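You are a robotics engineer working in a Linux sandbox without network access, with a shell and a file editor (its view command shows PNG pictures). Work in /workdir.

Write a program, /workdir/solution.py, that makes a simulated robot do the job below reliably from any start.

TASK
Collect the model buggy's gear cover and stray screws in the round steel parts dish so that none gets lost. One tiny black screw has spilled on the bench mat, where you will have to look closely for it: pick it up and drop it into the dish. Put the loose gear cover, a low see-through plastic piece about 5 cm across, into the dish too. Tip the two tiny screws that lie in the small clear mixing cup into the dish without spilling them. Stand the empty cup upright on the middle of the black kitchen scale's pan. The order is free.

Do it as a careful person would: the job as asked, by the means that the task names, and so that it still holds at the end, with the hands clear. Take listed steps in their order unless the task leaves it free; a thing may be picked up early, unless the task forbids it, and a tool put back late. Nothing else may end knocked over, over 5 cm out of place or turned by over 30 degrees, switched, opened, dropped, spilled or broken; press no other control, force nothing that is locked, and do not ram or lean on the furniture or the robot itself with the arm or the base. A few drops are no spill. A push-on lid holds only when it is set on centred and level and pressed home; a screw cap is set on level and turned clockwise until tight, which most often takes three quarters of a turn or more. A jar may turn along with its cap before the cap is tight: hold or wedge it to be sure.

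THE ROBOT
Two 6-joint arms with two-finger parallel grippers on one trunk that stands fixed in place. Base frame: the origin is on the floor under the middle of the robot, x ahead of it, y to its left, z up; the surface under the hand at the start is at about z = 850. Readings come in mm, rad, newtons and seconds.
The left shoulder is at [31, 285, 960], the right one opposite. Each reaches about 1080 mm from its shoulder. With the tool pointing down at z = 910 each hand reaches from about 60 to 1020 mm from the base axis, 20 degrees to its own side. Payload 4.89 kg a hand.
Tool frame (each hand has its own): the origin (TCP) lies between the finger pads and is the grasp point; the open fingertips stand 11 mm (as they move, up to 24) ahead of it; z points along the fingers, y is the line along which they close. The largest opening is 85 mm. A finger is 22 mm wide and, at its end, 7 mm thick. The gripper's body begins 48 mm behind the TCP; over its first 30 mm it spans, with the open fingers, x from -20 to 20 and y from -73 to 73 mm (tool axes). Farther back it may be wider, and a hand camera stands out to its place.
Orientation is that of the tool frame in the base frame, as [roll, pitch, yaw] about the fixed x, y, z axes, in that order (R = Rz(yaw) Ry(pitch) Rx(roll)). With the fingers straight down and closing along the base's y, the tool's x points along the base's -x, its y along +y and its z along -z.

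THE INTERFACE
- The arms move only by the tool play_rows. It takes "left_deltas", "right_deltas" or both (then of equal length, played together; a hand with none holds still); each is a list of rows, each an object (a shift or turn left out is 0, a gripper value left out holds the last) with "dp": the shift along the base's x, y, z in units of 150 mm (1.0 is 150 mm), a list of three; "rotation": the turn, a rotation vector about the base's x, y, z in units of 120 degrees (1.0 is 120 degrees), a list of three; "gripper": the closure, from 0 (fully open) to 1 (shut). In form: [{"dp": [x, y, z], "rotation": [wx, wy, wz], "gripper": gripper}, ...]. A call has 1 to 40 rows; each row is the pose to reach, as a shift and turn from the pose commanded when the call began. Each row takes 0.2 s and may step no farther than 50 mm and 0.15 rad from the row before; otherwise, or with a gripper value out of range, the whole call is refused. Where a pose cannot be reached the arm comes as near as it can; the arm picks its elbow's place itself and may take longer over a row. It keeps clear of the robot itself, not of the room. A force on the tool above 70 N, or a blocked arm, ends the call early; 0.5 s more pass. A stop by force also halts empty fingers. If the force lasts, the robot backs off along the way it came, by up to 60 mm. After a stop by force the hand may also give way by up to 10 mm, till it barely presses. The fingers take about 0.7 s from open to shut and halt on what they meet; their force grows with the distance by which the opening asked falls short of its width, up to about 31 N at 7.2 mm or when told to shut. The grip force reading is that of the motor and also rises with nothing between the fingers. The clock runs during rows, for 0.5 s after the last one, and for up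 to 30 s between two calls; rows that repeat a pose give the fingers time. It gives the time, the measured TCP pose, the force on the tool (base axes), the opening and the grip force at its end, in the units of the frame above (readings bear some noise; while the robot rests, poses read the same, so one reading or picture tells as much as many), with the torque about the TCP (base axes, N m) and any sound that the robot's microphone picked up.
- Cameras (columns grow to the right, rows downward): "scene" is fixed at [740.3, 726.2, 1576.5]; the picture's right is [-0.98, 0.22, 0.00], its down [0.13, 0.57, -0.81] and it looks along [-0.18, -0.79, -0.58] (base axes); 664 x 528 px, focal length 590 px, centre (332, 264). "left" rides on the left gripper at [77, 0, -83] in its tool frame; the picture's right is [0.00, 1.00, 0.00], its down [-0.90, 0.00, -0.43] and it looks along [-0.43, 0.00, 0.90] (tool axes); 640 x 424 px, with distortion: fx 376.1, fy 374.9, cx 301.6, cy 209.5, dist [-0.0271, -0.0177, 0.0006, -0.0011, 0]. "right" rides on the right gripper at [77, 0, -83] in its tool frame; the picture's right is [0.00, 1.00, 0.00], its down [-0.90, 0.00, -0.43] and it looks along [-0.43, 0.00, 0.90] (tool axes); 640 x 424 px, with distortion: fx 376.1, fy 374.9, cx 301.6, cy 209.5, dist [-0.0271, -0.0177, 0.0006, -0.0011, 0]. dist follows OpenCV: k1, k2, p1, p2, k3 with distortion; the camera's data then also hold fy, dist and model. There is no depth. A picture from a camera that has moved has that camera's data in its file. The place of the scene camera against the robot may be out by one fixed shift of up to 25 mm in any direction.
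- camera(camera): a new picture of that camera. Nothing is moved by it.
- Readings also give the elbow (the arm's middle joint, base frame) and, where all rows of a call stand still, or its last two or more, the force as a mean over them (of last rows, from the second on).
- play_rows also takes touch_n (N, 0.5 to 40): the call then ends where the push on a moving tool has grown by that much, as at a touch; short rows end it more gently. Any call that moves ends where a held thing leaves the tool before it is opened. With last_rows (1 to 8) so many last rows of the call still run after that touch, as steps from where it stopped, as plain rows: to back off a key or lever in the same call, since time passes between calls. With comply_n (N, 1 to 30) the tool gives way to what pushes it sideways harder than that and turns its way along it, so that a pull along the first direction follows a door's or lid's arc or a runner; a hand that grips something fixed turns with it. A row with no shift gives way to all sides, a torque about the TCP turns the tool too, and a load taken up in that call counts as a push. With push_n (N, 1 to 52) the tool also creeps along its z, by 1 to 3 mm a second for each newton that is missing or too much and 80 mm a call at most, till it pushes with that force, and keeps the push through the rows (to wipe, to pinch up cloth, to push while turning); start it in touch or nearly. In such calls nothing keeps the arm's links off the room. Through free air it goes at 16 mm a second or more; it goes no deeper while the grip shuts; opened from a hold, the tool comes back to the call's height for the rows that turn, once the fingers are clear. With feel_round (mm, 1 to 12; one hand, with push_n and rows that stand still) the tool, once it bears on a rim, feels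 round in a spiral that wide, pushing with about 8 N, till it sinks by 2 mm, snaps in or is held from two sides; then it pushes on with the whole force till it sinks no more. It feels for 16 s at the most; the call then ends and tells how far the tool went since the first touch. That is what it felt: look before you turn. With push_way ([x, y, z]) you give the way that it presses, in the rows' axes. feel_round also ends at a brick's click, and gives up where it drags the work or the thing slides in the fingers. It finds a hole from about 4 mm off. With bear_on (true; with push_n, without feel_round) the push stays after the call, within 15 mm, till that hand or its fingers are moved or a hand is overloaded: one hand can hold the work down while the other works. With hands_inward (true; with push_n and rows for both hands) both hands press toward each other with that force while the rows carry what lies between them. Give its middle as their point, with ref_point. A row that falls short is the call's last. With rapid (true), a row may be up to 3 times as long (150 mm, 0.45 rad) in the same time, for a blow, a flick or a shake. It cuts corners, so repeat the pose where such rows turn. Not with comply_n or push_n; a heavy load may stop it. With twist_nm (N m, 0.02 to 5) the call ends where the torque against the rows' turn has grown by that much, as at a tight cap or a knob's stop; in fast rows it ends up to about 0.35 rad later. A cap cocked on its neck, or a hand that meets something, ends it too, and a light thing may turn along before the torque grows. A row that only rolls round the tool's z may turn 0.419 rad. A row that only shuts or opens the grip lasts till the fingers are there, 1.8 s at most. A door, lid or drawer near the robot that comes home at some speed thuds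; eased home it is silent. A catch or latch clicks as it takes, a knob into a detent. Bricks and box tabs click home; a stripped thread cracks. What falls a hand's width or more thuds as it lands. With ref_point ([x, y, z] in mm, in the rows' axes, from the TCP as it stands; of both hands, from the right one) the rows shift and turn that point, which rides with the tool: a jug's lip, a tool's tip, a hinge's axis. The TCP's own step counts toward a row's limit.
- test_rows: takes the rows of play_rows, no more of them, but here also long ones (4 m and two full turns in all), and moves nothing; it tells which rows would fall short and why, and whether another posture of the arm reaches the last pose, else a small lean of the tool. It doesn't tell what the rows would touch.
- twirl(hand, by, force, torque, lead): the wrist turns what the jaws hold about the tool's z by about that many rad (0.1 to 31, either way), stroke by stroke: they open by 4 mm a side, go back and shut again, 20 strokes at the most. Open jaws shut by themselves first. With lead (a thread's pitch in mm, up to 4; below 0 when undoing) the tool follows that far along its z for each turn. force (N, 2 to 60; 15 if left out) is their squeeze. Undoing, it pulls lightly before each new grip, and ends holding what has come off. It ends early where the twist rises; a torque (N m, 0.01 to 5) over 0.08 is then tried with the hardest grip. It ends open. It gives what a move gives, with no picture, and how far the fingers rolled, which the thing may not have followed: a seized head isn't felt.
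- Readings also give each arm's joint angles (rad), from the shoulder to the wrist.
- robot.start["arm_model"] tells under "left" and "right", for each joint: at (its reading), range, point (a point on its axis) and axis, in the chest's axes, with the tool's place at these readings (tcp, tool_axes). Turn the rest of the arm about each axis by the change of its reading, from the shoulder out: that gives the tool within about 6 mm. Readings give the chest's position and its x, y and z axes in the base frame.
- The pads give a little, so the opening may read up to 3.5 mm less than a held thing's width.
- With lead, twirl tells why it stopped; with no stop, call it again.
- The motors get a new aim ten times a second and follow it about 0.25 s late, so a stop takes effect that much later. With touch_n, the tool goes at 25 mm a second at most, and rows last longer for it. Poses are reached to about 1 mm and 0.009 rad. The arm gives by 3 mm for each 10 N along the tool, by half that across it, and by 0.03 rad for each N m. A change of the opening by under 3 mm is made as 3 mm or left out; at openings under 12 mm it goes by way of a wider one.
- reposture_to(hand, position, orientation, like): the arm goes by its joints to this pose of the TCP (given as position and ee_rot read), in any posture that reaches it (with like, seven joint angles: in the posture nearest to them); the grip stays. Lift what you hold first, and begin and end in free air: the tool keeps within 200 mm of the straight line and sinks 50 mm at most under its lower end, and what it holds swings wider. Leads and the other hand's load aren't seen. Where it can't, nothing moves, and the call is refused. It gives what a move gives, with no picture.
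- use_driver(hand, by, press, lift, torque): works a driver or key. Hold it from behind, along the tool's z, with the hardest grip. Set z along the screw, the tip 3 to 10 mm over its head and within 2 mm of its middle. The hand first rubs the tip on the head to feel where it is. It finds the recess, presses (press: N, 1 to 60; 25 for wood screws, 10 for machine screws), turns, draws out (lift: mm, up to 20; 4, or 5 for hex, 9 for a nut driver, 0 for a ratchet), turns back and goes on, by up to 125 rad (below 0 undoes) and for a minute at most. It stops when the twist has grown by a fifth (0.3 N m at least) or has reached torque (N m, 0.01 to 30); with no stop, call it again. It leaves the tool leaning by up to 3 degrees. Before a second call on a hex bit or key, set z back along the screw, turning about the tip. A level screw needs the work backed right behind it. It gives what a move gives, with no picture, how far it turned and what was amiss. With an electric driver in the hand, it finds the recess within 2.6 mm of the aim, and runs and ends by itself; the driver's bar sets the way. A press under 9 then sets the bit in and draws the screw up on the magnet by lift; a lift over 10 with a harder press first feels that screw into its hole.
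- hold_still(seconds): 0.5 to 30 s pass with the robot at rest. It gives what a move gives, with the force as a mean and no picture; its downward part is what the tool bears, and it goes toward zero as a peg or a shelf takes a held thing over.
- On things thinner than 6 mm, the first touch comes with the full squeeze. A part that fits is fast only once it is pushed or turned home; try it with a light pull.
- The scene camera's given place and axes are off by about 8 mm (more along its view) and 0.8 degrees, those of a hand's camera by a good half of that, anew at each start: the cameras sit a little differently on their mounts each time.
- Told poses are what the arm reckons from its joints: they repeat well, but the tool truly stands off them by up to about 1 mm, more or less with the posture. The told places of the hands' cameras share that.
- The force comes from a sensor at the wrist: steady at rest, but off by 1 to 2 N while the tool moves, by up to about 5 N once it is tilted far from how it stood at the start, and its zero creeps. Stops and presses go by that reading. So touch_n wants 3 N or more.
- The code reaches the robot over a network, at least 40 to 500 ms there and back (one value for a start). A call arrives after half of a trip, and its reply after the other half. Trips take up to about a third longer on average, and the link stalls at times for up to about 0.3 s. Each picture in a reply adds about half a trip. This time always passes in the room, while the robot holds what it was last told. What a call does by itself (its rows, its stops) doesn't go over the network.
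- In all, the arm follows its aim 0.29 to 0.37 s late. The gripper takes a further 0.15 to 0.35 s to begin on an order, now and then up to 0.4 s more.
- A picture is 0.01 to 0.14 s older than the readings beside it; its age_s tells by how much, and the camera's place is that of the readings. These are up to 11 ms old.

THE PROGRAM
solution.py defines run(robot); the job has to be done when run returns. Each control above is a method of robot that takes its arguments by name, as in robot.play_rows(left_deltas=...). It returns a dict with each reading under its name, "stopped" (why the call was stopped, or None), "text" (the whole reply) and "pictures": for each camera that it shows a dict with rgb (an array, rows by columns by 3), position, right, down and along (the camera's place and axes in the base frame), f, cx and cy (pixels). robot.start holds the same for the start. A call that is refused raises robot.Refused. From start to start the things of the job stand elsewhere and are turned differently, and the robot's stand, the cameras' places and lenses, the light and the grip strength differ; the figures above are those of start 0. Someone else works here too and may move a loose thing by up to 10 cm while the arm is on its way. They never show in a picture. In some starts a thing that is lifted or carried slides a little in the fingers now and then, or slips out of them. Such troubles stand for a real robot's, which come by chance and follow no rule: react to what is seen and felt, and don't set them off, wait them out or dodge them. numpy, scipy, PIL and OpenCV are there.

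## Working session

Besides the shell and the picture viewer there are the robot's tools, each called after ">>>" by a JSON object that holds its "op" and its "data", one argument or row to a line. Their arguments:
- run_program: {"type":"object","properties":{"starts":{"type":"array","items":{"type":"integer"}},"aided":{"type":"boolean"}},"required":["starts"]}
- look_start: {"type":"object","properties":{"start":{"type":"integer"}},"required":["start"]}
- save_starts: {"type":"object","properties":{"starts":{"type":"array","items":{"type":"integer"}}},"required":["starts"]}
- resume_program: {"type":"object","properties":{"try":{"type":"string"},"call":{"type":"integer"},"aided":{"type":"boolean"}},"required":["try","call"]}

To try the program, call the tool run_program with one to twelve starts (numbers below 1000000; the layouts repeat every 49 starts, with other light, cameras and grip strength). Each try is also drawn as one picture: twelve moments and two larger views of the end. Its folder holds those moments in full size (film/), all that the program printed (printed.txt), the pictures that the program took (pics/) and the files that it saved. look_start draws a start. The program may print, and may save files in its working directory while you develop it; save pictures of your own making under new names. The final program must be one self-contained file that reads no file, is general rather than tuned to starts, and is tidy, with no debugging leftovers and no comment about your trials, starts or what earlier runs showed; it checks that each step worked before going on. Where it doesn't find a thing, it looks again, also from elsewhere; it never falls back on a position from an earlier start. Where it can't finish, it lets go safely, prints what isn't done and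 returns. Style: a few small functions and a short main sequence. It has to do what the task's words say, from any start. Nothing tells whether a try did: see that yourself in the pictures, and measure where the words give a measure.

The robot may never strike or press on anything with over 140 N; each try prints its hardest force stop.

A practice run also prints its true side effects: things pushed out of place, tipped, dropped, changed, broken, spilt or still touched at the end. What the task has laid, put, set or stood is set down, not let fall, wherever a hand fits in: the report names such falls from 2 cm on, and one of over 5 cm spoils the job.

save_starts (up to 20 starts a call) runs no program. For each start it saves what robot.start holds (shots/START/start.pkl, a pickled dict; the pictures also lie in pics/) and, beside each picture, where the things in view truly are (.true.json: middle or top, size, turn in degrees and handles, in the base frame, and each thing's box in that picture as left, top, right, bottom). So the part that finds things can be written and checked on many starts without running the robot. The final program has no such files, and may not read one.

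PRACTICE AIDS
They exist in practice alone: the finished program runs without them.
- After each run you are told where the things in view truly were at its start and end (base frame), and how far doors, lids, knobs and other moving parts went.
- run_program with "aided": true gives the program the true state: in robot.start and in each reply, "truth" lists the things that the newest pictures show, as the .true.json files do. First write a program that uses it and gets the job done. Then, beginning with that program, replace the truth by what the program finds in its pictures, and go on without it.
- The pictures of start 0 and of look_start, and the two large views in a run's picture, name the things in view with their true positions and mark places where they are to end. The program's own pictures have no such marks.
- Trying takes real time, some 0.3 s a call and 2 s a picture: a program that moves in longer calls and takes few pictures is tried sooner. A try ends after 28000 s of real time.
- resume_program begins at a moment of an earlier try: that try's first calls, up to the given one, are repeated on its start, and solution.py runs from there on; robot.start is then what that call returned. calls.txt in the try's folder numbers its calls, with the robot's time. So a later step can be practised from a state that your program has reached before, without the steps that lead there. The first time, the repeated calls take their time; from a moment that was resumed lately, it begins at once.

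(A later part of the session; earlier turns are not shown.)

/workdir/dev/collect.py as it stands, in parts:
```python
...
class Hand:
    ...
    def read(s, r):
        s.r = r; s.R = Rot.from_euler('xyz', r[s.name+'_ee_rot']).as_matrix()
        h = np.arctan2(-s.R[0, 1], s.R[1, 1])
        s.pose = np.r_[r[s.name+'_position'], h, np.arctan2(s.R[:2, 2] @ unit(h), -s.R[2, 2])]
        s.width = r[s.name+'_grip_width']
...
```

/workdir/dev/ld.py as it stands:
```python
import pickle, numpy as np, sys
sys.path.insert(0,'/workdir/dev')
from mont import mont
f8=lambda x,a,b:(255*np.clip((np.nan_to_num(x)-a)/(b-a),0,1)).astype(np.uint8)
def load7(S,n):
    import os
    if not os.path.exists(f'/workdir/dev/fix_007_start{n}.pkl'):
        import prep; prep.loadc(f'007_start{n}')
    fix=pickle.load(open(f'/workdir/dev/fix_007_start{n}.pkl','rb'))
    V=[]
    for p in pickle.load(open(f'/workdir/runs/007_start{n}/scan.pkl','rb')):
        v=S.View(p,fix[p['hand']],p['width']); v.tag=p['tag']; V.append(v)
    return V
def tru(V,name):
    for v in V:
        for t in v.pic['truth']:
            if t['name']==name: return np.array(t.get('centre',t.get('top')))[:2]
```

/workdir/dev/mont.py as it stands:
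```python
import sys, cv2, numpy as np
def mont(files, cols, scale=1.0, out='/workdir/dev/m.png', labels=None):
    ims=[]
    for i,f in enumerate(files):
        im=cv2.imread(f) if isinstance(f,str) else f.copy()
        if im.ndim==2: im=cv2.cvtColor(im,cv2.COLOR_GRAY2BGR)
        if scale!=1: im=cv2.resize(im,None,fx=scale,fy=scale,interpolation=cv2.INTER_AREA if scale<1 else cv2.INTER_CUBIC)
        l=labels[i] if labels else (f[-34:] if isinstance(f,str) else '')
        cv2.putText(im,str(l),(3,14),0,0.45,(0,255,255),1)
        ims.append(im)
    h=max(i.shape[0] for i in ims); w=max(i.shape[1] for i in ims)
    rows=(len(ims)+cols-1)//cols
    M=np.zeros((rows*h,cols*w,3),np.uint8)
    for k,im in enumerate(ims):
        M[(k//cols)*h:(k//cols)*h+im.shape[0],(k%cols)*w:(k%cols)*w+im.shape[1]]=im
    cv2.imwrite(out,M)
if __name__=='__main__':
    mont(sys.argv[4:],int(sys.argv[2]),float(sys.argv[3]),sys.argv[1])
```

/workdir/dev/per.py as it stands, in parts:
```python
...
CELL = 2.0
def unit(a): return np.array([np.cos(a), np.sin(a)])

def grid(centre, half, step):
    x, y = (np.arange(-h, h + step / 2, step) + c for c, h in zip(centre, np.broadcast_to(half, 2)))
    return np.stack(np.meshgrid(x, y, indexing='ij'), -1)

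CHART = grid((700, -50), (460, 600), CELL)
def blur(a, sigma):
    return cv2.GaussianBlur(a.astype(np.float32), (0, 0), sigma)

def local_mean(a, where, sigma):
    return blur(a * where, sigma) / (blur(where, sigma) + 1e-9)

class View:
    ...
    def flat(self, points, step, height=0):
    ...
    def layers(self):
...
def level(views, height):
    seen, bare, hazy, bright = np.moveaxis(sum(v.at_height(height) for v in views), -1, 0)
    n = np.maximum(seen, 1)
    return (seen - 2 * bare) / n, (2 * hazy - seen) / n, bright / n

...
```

View /workdir/dev/m.png

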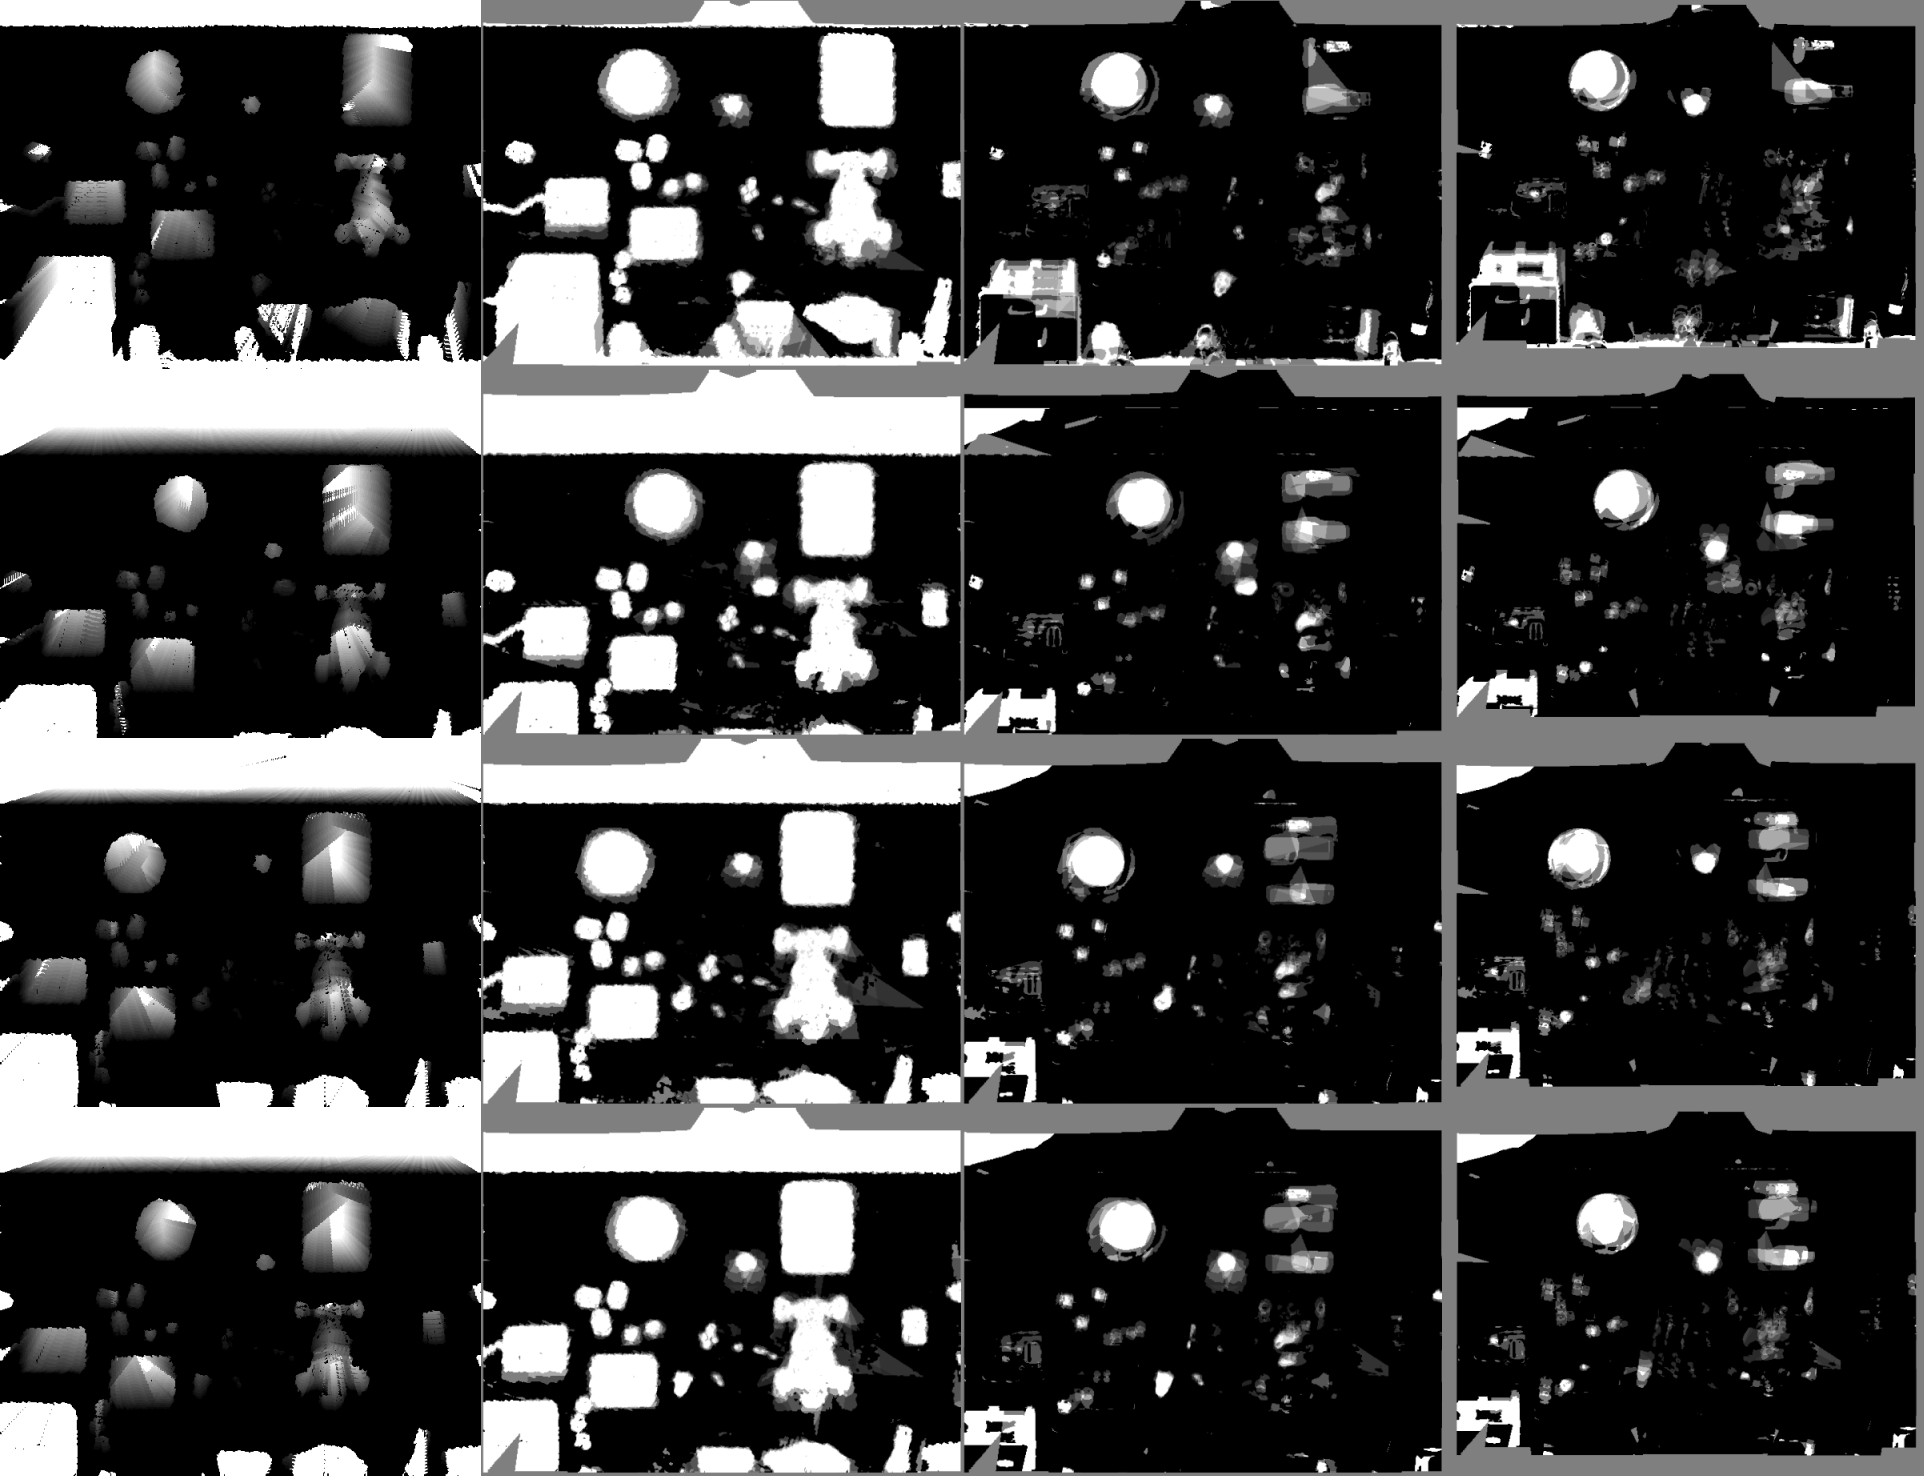

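```bash
cd /workdir; cat >> dev/per.py <<'E'

PATCH = grid((0, 0), 170, CELL)
RADIUS = np.linalg.norm(PATCH, axis=-1)

def over(layer, region):
    return cv2.filter2D(layer, -1, region / region.sum(), borderType=cv2.BORDER_CONSTANT)

def ring(inner, outer):
    return (RADIUS >= inner) & (RADIUS <= outer)

def box(length, width, angle, ahead=0):
    return (np.abs(PATCH @ unit(angle) - ahead) <= length / 2) & (np.abs(PATCH @ unit(angle + np.pi / 2)) <= width / 2)

def dish_score(views):
    solid, (_, _, bright) = level(views, 40)[0], level(views, 14)
    return (over(solid, ring(62, 80)) - over(solid, ring(82, 96)) + 2 * over(bright, ring(0, 58))) / 4

def cup_score(views):
    (solid, hazy, _), foot, above = level(views, 53), level(views, 4)[1], level(views, 100)[0]
    return (over(hazy, ring(0, 22)) + over(foot, ring(0, 16)) - over(solid, ring(25, 35))) / 3

def cover_score(views):
    (solid, hazy, _), above = level(views, 8), level(views, 45)[0]
    return (2*over(hazy, ring(0, 20)) - over(solid, ring(30, 40))) / 3

def peaks(score, apart):
    cells = np.argwhere((score == ndi.maximum_filter(score, int(2 * apart / CELL))) & (score > 0.05))
    return sorted(((score[i, j], CHART[i, j]) for i, j in cells), key=lambda p: -p[0])
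E
cat > dev/t4.py <<'E'
from ld import *; import per as S, time
np.set_printoptions(precision=1,suppress=True)
for n in range(1,7):
    A=load7(S,n); V=[v for v in A if v.tag=='survey']
    for name,fn,tags in (('steel parts dish',S.dish_score,['dish','dish+screw','dish1','dish+cup','dish3','dish+cover','dish4']),('mixing cup',S.cup_score,['cup']),('clear gear cover',S.cover_score,['cover','precover'])):
        t=tru(A,name); p=S.peaks(fn(V),30)
        print(n,name[-5:],' '.join('%.2f %s'%(s,c-t) for s,c in p[:3]),end=' | ')
        for v in A:
            if v.tag in tags:
                p=S.peaks(fn([v]),30)
                print(v.tag[4:],'%.2f %s'%(p[0][0],p[0][1]-t) if p else None,end=' ')
        print()
E
cd dev; python3 t4.py
```

```text
1  dish 0.94 [-1. -3.] 0.60 [ 587. -261.] 0.59 [ 601. -171.] |  0.87 [ 1. -1.] +screw 0.76 [ 1. -3.] 1 0.87 [ 1. -1.] +cup 0.73 [ 1. -3.] 3 0.87 [ 1. -3.] +cover 0.74 [ 1. -1.] 4 0.87 [ 1. -3.] 
1 g cup 0.78 [ 1. -1.] 0.41 [ -59. -291.] 0.40 [-115. -237.] |  0.88 [ 1. -1.]  0.88 [-1. -1.] 
1 cover 0.81 [-449.  -21.] 0.71 [-7.  3.] 0.64 [ 117. -285.] | r 0.84 [-3.  1.] r 0.74 [-7. -1.] r 0.73 [-9.  1.] over 0.58 [-37. 149.] 
2  dish 0.90 [-1. -1.] 0.59 [ 571. -437.] 0.49 [ 531. -511.] |  0.83 [-1. -3.] +screw 0.75 [-1. -3.] 1 0.83 [-1. -3.] +cup 0.75 [ 1. -3.] 3 0.85 [-1. -3.] +cover 0.66 [1. 1.] 4 0.88 [ 1. -1.] 
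2 g cup 0.76 [1. 0.] 0.56 [-231. -678.] 0.38 [-297. -144.] |  0.91 [-1.  0.]  0.91 [-1.  0.] 
2 cover 0.78 [-428.   52.] 0.75 [0. 0.] 0.64 [ 142. -390.] | r 0.84 [-2.  2.] r 0.92 [-2.  4.] r 0.85 [0. 4.] over 0.51 [-6.  6.] 
3  dish 0.93 [-2. -1.] 0.47 [ 504. -281.] 0.47 [-278.  269.] |  0.84 [ 0. -3.] +screw 0.18 [362. -33.] 1 0.83 [ 0. -3.] +cup 0.74 [ 0. -3.] 3 0.82 [ 0. -3.] +cover 0.73 [ 2. -1.] 4 0.76 [ 0. -3.] 
3 g cup 0.71 [ 2. -2.] 0.43 [ 380. -628.] 0.42 [-332. -626.] |  0.95 [0. 0.]  0.95 [0. 0.] 
3 cover 0.82 [-1.  2.] 0.79 [-93. -28.] 0.57 [ 301. -680.] | r 0.96 [-1.  0.] r 0.89 [-1.  2.] r 0.92 [-3.  2.] over 0.87 [-3. -2.] 
4  dish 0.95 [-1.  0.] 0.54 [ 493. -214.] 0.37 [373.   2.] |  0.88 [ 1. -2.] +screw 0.80 [ 1. -2.] 1 0.88 [ 1. -2.] +cup 0.72 [ 1. -6.] 3 0.88 [ 1. -2.] +cover 0.77 [1. 0.] 4 0.88 [ 1. -2.] 
4 g cup 0.78 [ 2. -1.] 0.50 [-222. -599.] 0.44 [  -8. -375.] |  0.93 [ 2. -1.]  0.93 [ 2. -1.] 
4 cover 0.85 [ 6. -3.] 0.82 [-340.  151.] 0.52 [-568. -481.] | r 0.87 [ 2. -1.] r 0.93 [ 2. -1.] r 0.88 [ 4. -1.] over 0.84 [ 6. -1.] 
5  dish 0.93 [-2. -2.] 0.54 [ 498. -286.] 0.38 [380. -66.] |  0.87 [ 0. -2.] +screw 0.77 [ 0. -2.] 1 0.86 [ 0. -2.] +cup 0.76 [ 0. -4.] 3 0.86 [ 0. -2.] +cover 0.76 [-2. -2.] 4 0.87 [ 0. -2.] 
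5 g cup 0.78 [ 1. -1.] 0.49 [-301. -605.] 0.47 [ 293. -159.] |  0.91 [-1. -1.]  0.91 [-1. -1.] 
5 cover 0.92 [-5. -1.] 0.80 [-305.  157.] 0.52 [-609. -479.] | r 0.90 [-5. -1.] r 0.97 [-3. -1.] r 0.93 [-3. -1.] over 0.93 [-5.  1.] 
6  dish 0.93 [-2.  2.] 0.53 [ 502. -308.] 0.35 [368. -90.] |  0.87 [-2.  0.] +screw 0.78 [0. 0.] 1 0.87 [-2.  0.] +cup 0.76 [ 0. -2.] 3 0.85 [-2.  2.] +cover 0.78 [0. 0.] 4 0.86 [-2.  0.] 
6 g cup 0.76 [0. 1.] 0.50 [-166. -561.] 0.48 [ 576. -499.] |  0.95 [0. 1.]  0.95 [0. 1.] 
6 cover 0.90 [-2.  3.] 0.84 [-262.  173.] 0.55 [ 376. -327.] | r 0.99 [-2.  1.] r 0.94 [-6.  1.] r 0.96 [-2.  3.] over 0.93 [-2.  3.] 
```

```bash
cd /workdir; cat > dev/t5.py <<'E'
from ld import *; import per as S, cv2
ims=[]
for n in range(1,7):
    A=load7(S,n); t=tru(A,'clear gear cover')
    V=[v for v in A if v.tag in('cover','precover')]
    for grp in [[v] for v in V]+[V[:3],[v for v in A if v.tag=='survey']]:
        P=S.grid(t,55,.4); g,ok=grp[0].flat(P,.4,8); im=(np.clip(np.exp(g)-15,0,255)*ok[...,None]).astype(np.uint8)[...,::-1].copy()
        so,hz,_=S.level(grp,8); uv=((P-S.CHART[0,0])/S.CELL).astype(np.float32)
        for m,col in ((so,(0,0,255)),(hz,(0,255,0))):
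            m=cv2.remap(m,uv[...,1],uv[...,0],cv2.INTER_LINEAR)>0.01
            cv2.drawContours(im,cv2.findContours(m.astype(np.uint8),cv2.RETR_LIST,cv2.CHAIN_APPROX_NONE)[0],-1,col,1)
        cv2.drawMarker(im,(137,137),(255,0,255),0,8); ims.append(im)
mont(ims,6,1,labels=['']*len(ims))
E
cd dev; python3 t5.py
```

```text
(no output)
```

View /workdir/dev/m.png

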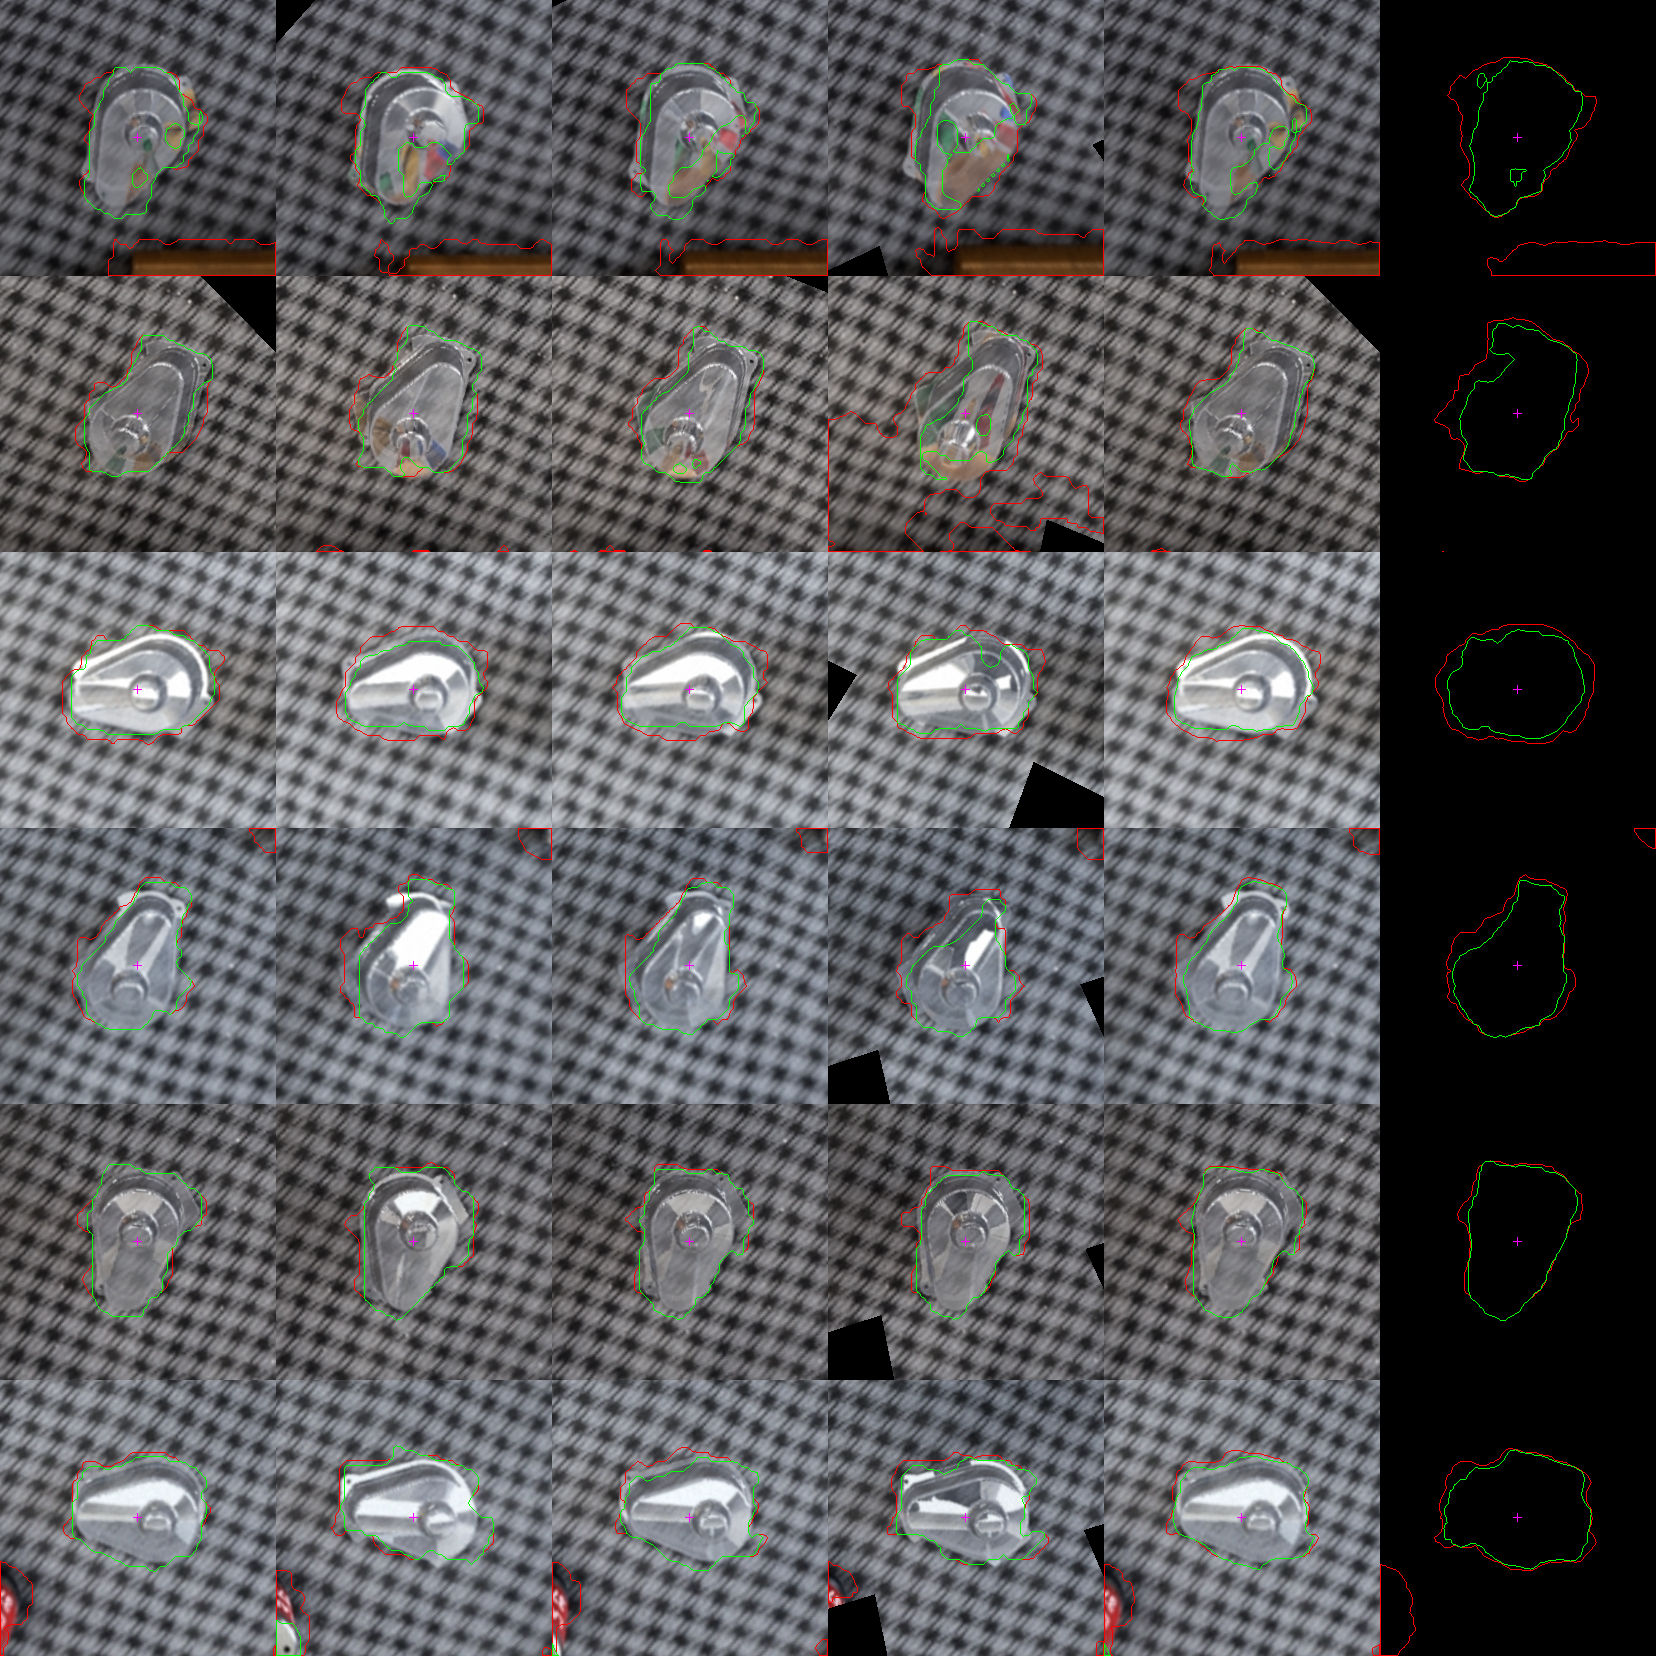

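```bash
cd /workdir; cat >> dev/per.py <<'E'

def unwoven(view, points, step):
    rgb, seen = view.flat(points, step, 2)
    grey = rgb.mean(2)
    relief = (grey - local_mean(grey, seen, 6 / step)) * seen
    size = np.array(grey.shape) * step
    power = ndi.gaussian_filter(np.abs(np.fft.fft2(np.clip(relief, -0.6, 0.6))) ** 2, 0.008 * size, mode='wrap') + 1e-9
    floor = np.exp(ndi.gaussian_filter(np.log(power), 0.05 * size, mode='wrap'))
    rest = np.fft.ifft2(np.fft.fft2(relief) * np.minimum(1, 1.5 * floor / power)).real
    return rest, ndi.minimum_filter(seen, int(12 / step)), rgb
E
cat > dev/t6.py <<'E'
from ld import *; import per as S, cv2, time
from scipy import ndimage as ndi
np.set_printoptions(precision=1,suppress=True)
ims=[]
for n in range(1,7):
    A=load7(S,n); t=tru(A,'motor screw'); V=[v for v in A if v.tag=='survey']
    P=S.grid((700,-50),(460,600),1); tot=0; cnt=0; t0=time.time()
    for v in V:
        r,ok,_=S.unwoven(v,P,1)
        if not ok.any(): continue
        e=np.sqrt(S.blur(r*r,1.5)); e/=np.median(e[ok]); tot=tot+np.log(e+1e-3)*ok; cnt=cnt+ok
    E=np.exp(tot/np.maximum(cnt,1))
    ringk=(np.abs(np.linalg.norm(S.grid((0,0),14,1),axis=-1)-11)<3).astype(np.uint8)
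    R=cv2.dilate(E.astype(np.float32),ringk)
    sc=E/R*(cnt>1)
    pk=np.argwhere((E==ndi.maximum_filter(E,15))&(sc>1.2)); pk=sorted(pk,key=lambda p:-sc[tuple(p)])
    print(n,round(time.time()-t0,1),' '.join('%.1f/%.1f %s'%(sc[tuple(p)],E[tuple(p)],P[tuple(p)]-t) for p in pk[:7]))
    i,j=((t-P[0,0])).astype(int); ims.append(f8(E[i-250:i+200,j-300:j+300],0,6))
mont(ims,3,1)
E
cd dev; python3 t6.py
```

```text
1 9.7 2.5/4.7 [-1. -2.] 2.4/6.0 [234.  69.] 2.3/2.0 [-375.  212.] 2.0/4.1 [158. 495.] 1.8/3.9 [ 366. -213.] 1.7/3.5 [132. 495.] 1.6/6.5 [ 359. -376.]
2 9.5 2.6/4.2 [1. 0.] 1.9/4.2 [162. 545.] 1.8/5.0 [  24. -410.] 1.8/7.5 [ -77. -532.] 1.7/2.8 [-262. -412.] 1.7/7.4 [ -80. -402.] 1.7/3.5 [-28. 545.]
3 9.4 3.2/5.3 [-2. -2.] 2.3/6.0 [ 13. 545.] 2.0/4.5 [ 237. -106.] 2.0/5.0 [-289.  545.] 1.8/6.2 [237. 266.] 1.8/2.0 [  68. -536.] 1.8/9.1 [-438.  162.]
4 9.6 2.4/3.1 [ 287. -299.] 2.3/3.8 [-1. -2.] 2.0/5.7 [287. -98.] 2.0/7.1 [-459.  595.] 1.8/4.0 [-97. 593.] 1.7/5.3 [-297.   52.] 1.6/4.4 [-235.  595.]
5 11.1 3.1/5.2 [-2. -2.] 2.1/7.0 [118. 595.] 1.9/6.5 [287. 187.] 1.8/4.0 [-133.  595.] 1.7/2.4 [-262. -412.] 1.7/5.3 [287. -99.] 1.7/3.4 [-359. -432.]
6 12.7 3.0/5.3 [-3.  0.] 2.0/3.9 [-354.  645.] 1.8/5.4 [-392.  645.] 1.7/2.1 [104. 127.] 1.6/4.3 [ 287. -172.] 1.6/2.5 [-263. -409.] 1.6/7.9 [  28. -171.]
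```

View /workdir/dev/m.png

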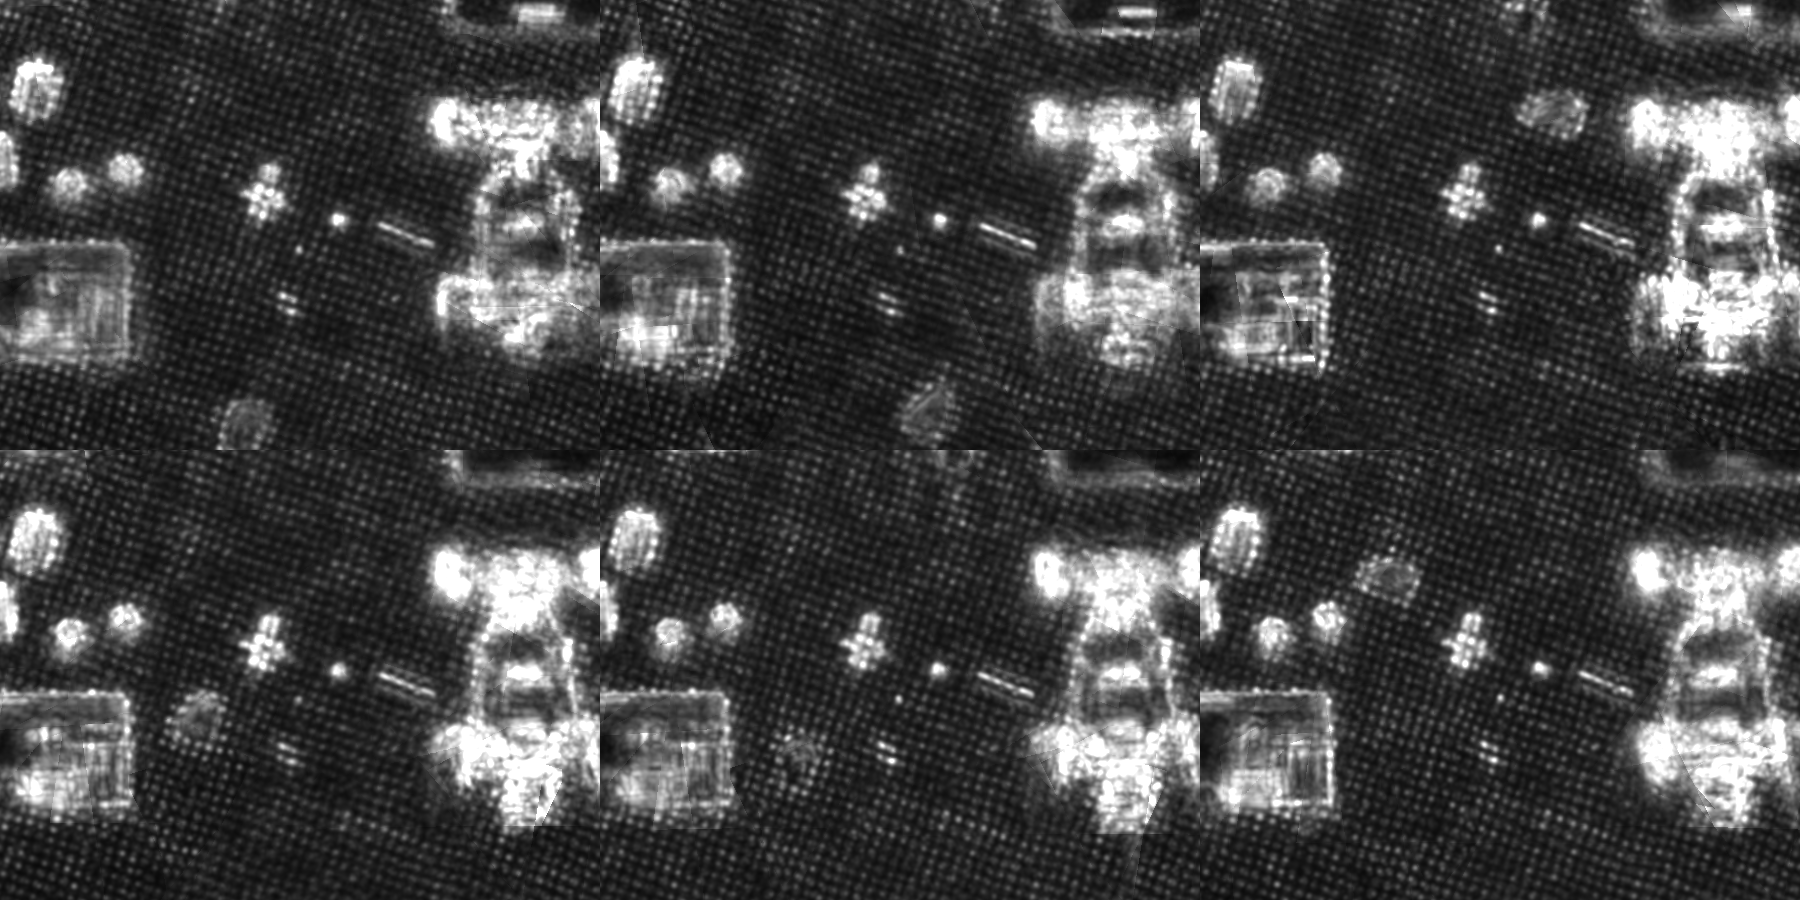

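```bash
cd /workdir; python3 - <<'E'
s=open('dev/per.py').read()
s=s[:s.index('def unwoven')]+'''
def unwoven(view, centre, half, step):
    points = grid(centre, half, step)
    rgb, seen = view.flat(points, step, 2)
    bare = ndi.map_coordinates(view.layers[..., 1], np.moveaxis(points - CHART[0, 0], -1, 0) / CELL, order=0)
    grey = rgb.mean(2)
    relief = (grey - local_mean(grey, seen, 6 / step)) * seen
    smooth = lambda a, width: ndi.gaussian_filter(a, width * step * np.array(a.shape), mode='wrap')
    power = smooth(np.abs(np.fft.fft2(relief * blur(bare, 4 / step) ** 2)) ** 2, 0.008) + 1e-9
    gain = np.minimum(1, 1.2 * np.exp(smooth(np.log(power), 0.05)) / power)
    rest = np.fft.ifft2(np.fft.fft2(relief) * gain).real
    return points, rest, ndi.minimum_filter(seen, int(12 / step)), bare>0, rgb
'''
open('dev/per.py','w').write(s)
E
cat > dev/t7.py <<'E'
from ld import *; import per as S, cv2, time
from scipy import ndimage as ndi
np.set_printoptions(precision=1,suppress=True)
ims=[]; st=.5
for n in range(1,7):
    A=load7(S,n); t=tru(A,'motor screw'); V=[v for v in A if v.tag=='screw']+[v for v in A if v.tag=='scan'][4:5]
    for k,v in enumerate(V):
        P,r,ok,bare,rgb=S.unwoven(v,t,128,st)
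        e=np.sqrt(S.blur(r*r,1.3/st)); med=np.median(e[ok&bare]); e/=med
        ringk=(np.abs(np.linalg.norm(S.grid((0,0),14,st),axis=-1)-9.5)<3).astype(np.uint8)
        R=cv2.dilate(e,ringk); sc=e/R*ok
        lo=ndi.minimum_filter(S.blur(r,.6/st),11); hi=ndi.maximum_filter(S.blur(r,.6/st),11)
        pk=np.argwhere((e==ndi.maximum_filter(e,25))&(sc>1.3)); pk=sorted(pk,key=lambda p:-sc[tuple(p)])
        print(n,k,'%.3f'%med,' '.join('%.1f/%.1f/%.2f/%.2f %s'%(sc[tuple(p)],e[tuple(p)],lo[tuple(p)],hi[tuple(p)],P[tuple(p)]-t) for p in pk[:3]))
        if k in(0,2): 
            c=slice(156,416),slice(196,416)
            ims+=[f8(np.exp(rgb[c])[...,::-1]-15,0,255),f8((r*ok)[c],-.6,.6)]
mont(ims,8,1,labels=['']*len(ims))
E
cd dev; python3 t7.py
```

```text
1 0 0.053 4.9/12.7/-0.88/0.52 [-1. -2.] 1.8/5.2/-0.36/0.05 [125.5 -32. ] 1.7/5.2/-0.09/0.43 [46.5 22. ]
1 1 0.050 4.6/13.5/-0.91/0.32 [-1. -2.] 2.2/5.7/-0.17/0.44 [49.5 90.5] 2.1/4.7/-0.11/0.37 [ 0. 24.]
1 2 0.050 4.3/14.9/-1.05/0.36 [-1.5 -2. ] 2.0/5.0/-0.14/0.38 [-0.5 23.5] 2.0/5.7/-0.18/0.43 [49.  90.5]
1 3 0.052 4.6/12.1/-0.82/0.49 [-1. -2.] 2.4/6.0/-0.20/0.47 [49.5 91.5] 2.0/7.7/-0.48/-0.11 [-118.  128.]
2 0 0.046 4.6/11.8/-0.69/0.53 [-2.  -1.5] 2.3/5.4/-0.31/-0.04 [128. -59.] 2.3/5.6/-0.29/0.01 [-53. 128.]
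2 1 0.044 4.5/12.2/-0.72/0.32 [-2. -2.] 2.1/5.6/-0.17/0.37 [48.5 91. ] 1.9/5.2/-0.11/0.36 [-1. 24.]
2 2 0.044 4.6/13.0/-0.75/0.49 [-2. -2.] 2.5/4.4/-0.23/-0.03 [-53. 128.] 1.9/5.3/-0.11/0.36 [-1.  24.5]
2 3 0.042 4.1/10.9/-0.59/0.49 [-2.  -1.5] 2.7/6.2/-0.31/-0.07 [ 66. 128.] 2.4/9.6/-0.49/-0.16 [-118.5  128. ]
3 0 0.056 4.5/14.1/-1.05/0.65 [-2. -2.] 2.3/5.5/-0.17/0.47 [48.  91.5] 2.1/5.1/-0.35/0.01 [128.   7.]
3 1 0.048 4.6/15.2/-1.00/0.21 [-2. -1.] 1.9/5.0/-0.29/-0.00 [ 57. 128.] 1.9/5.4/-0.05/0.39 [46.  21.5]
3 2 0.051 4.1/15.8/-1.16/0.43 [-2. -2.] 2.5/15.0/-1.00/0.17 [-26.  79.] 1.7/4.7/-0.12/0.37 [-1.5 24. ]
3 3 0.055 4.9/13.7/-0.97/0.64 [-2.5 -1.5] 2.6/4.5/-0.28/0.03 [-54. 128.] 2.1/5.5/-0.22/0.45 [47.5 92. ]
4 0 0.050 4.4/12.1/-0.75/0.49 [-1.  -2.5] 2.2/4.4/-0.27/-0.02 [-52. 128.] 1.9/5.3/-0.07/0.41 [46.5 22. ]
4 1 0.045 4.7/14.8/-0.90/0.30 [-1. -3.] 2.1/5.4/-0.17/0.37 [49.5 90. ] 2.0/5.8/-0.07/0.41 [46.5 20.5]
4 2 0.048 4.6/14.3/-0.95/0.36 [-1.  -2.5] 1.7/5.3/-0.07/0.39 [46.5 21.5] 1.7/1.9/-0.06/0.14 [88. 29.]
4 3 0.046 4.4/11.1/-0.70/0.38 [-1. -2.] 3.1/5.5/-0.29/-0.00 [-52.5 128. ] 2.2/5.8/-0.18/0.39 [49.  91.5]
5 0 0.056 4.4/12.2/-0.90/0.51 [-2.5 -1.5] 2.7/5.8/-0.40/0.01 [128.    7.5] 1.8/4.6/-0.13/0.40 [-1.5 24.5]
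5 1 0.053 4.6/14.5/-1.06/0.36 [-2. -2.] 2.3/5.5/-0.17/0.45 [48.5 90.5] 1.8/4.3/-0.14/0.35 [-1. 24.]
5 2 0.053 4.6/14.9/-1.09/0.44 [-2.  -1.5] 1.9/4.7/-0.12/0.38 [-1.5 24. ] 1.9/2.1/-0.04/0.17 [86.5 29.5]
5 3 0.056 4.7/13.0/-0.94/0.62 [-2.5 -1.5] 2.8/4.9/-0.33/0.01 [-54. 128.] 2.5/5.8/-0.18/0.50 [47.5 91.5]
6 0 0.051 4.9/11.5/-0.73/0.50 [-2.5  1. ] 2.6/6.1/-0.39/0.01 [128.    9.5] 1.7/5.2/-0.08/0.41 [44.5 24.5]
6 1 0.047 4.3/12.9/-0.77/0.31 [-3.  -0.5] 2.1/5.6/-0.17/0.41 [47.5 92.5] 2.0/5.3/-0.30/0.07 [104.  -48.5]
6 2 0.049 4.4/14.0/-0.94/0.37 [-3.   0.5] 2.3/6.3/-0.37/-0.05 [128.   9.] 1.8/2.1/-0.04/0.15 [86. 32.]
6 3 0.049 4.2/10.9/-0.66/0.45 [-3.   0.5] 2.3/6.6/-0.37/0.05 [104. 128.] 2.3/5.6/-0.18/0.41 [47. 94.]
```

View /workdir/dev/m.png

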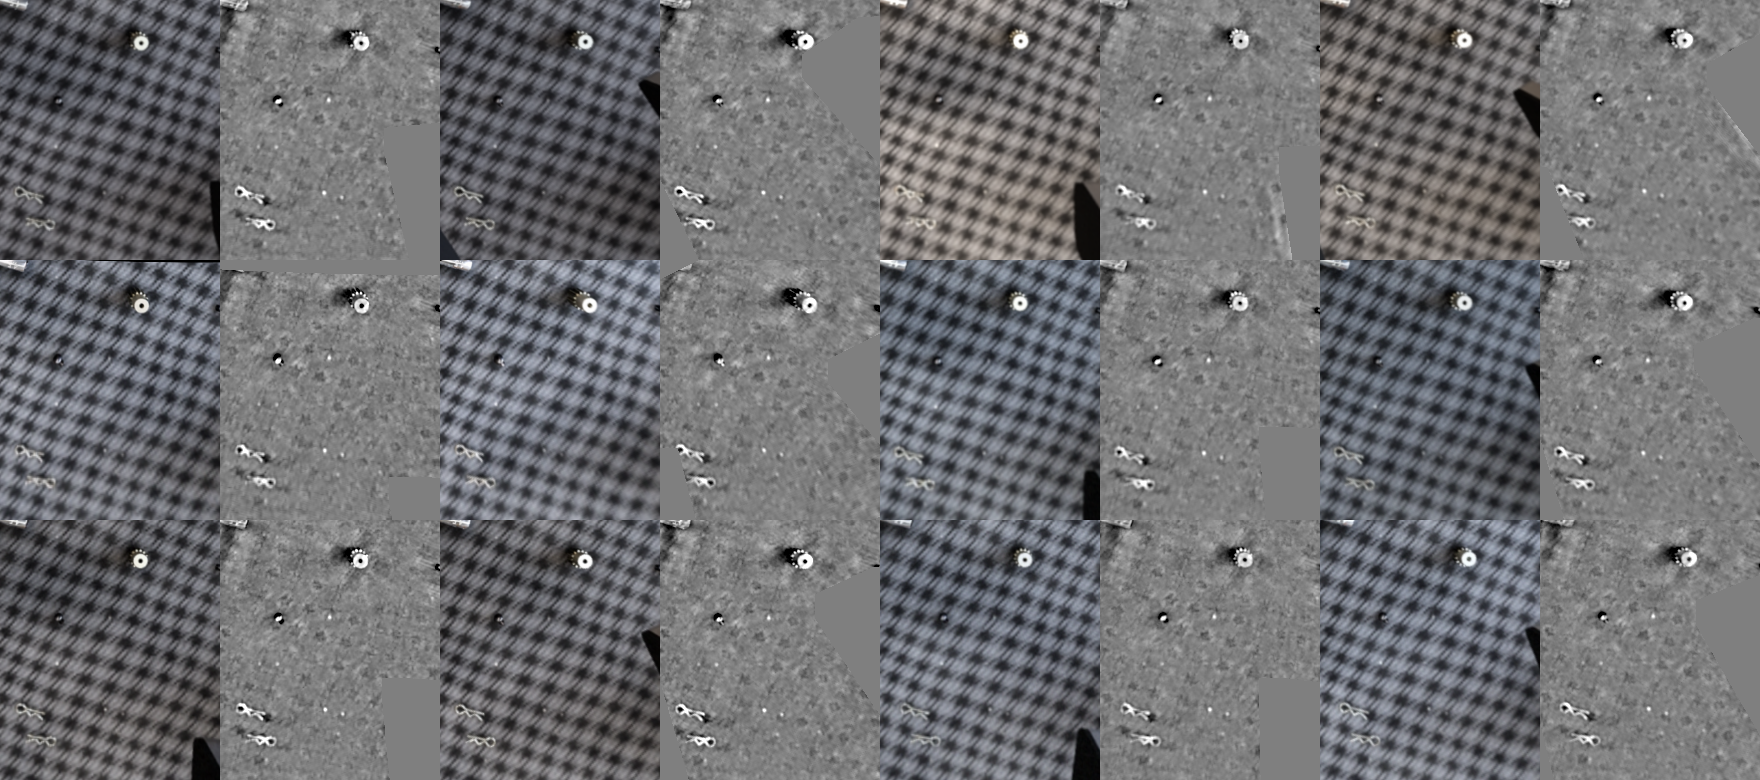

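```bash
cd /workdir; cat > dev/t8.py <<'E'
from ld import *; import per as S, cv2, time
from scipy import ndimage as ndi
ims=[]; st=.5
for n in range(1,7):
    A=load7(S,n); t=tru(A,'steel parts dish')
    for tag in ('dish1','dish3','dish4'):
        v=[v for v in A if v.tag==tag][-1]
        rgb,ok=v.flat(S.grid(t,74,st),st,16); g=rgb.mean(2)
        bh=cv2.morphologyEx(g,cv2.MORPH_BLACKHAT,cv2.getStructuringElement(2,(19,19)))
        ims+=[f8(np.exp(rgb)[...,::-1]-15,0,255),f8(bh,0,1.5)]
mont(ims,6,1,labels=['']*len(ims))
E
cd dev; python3 t8.py
```

```text
(no output)
```

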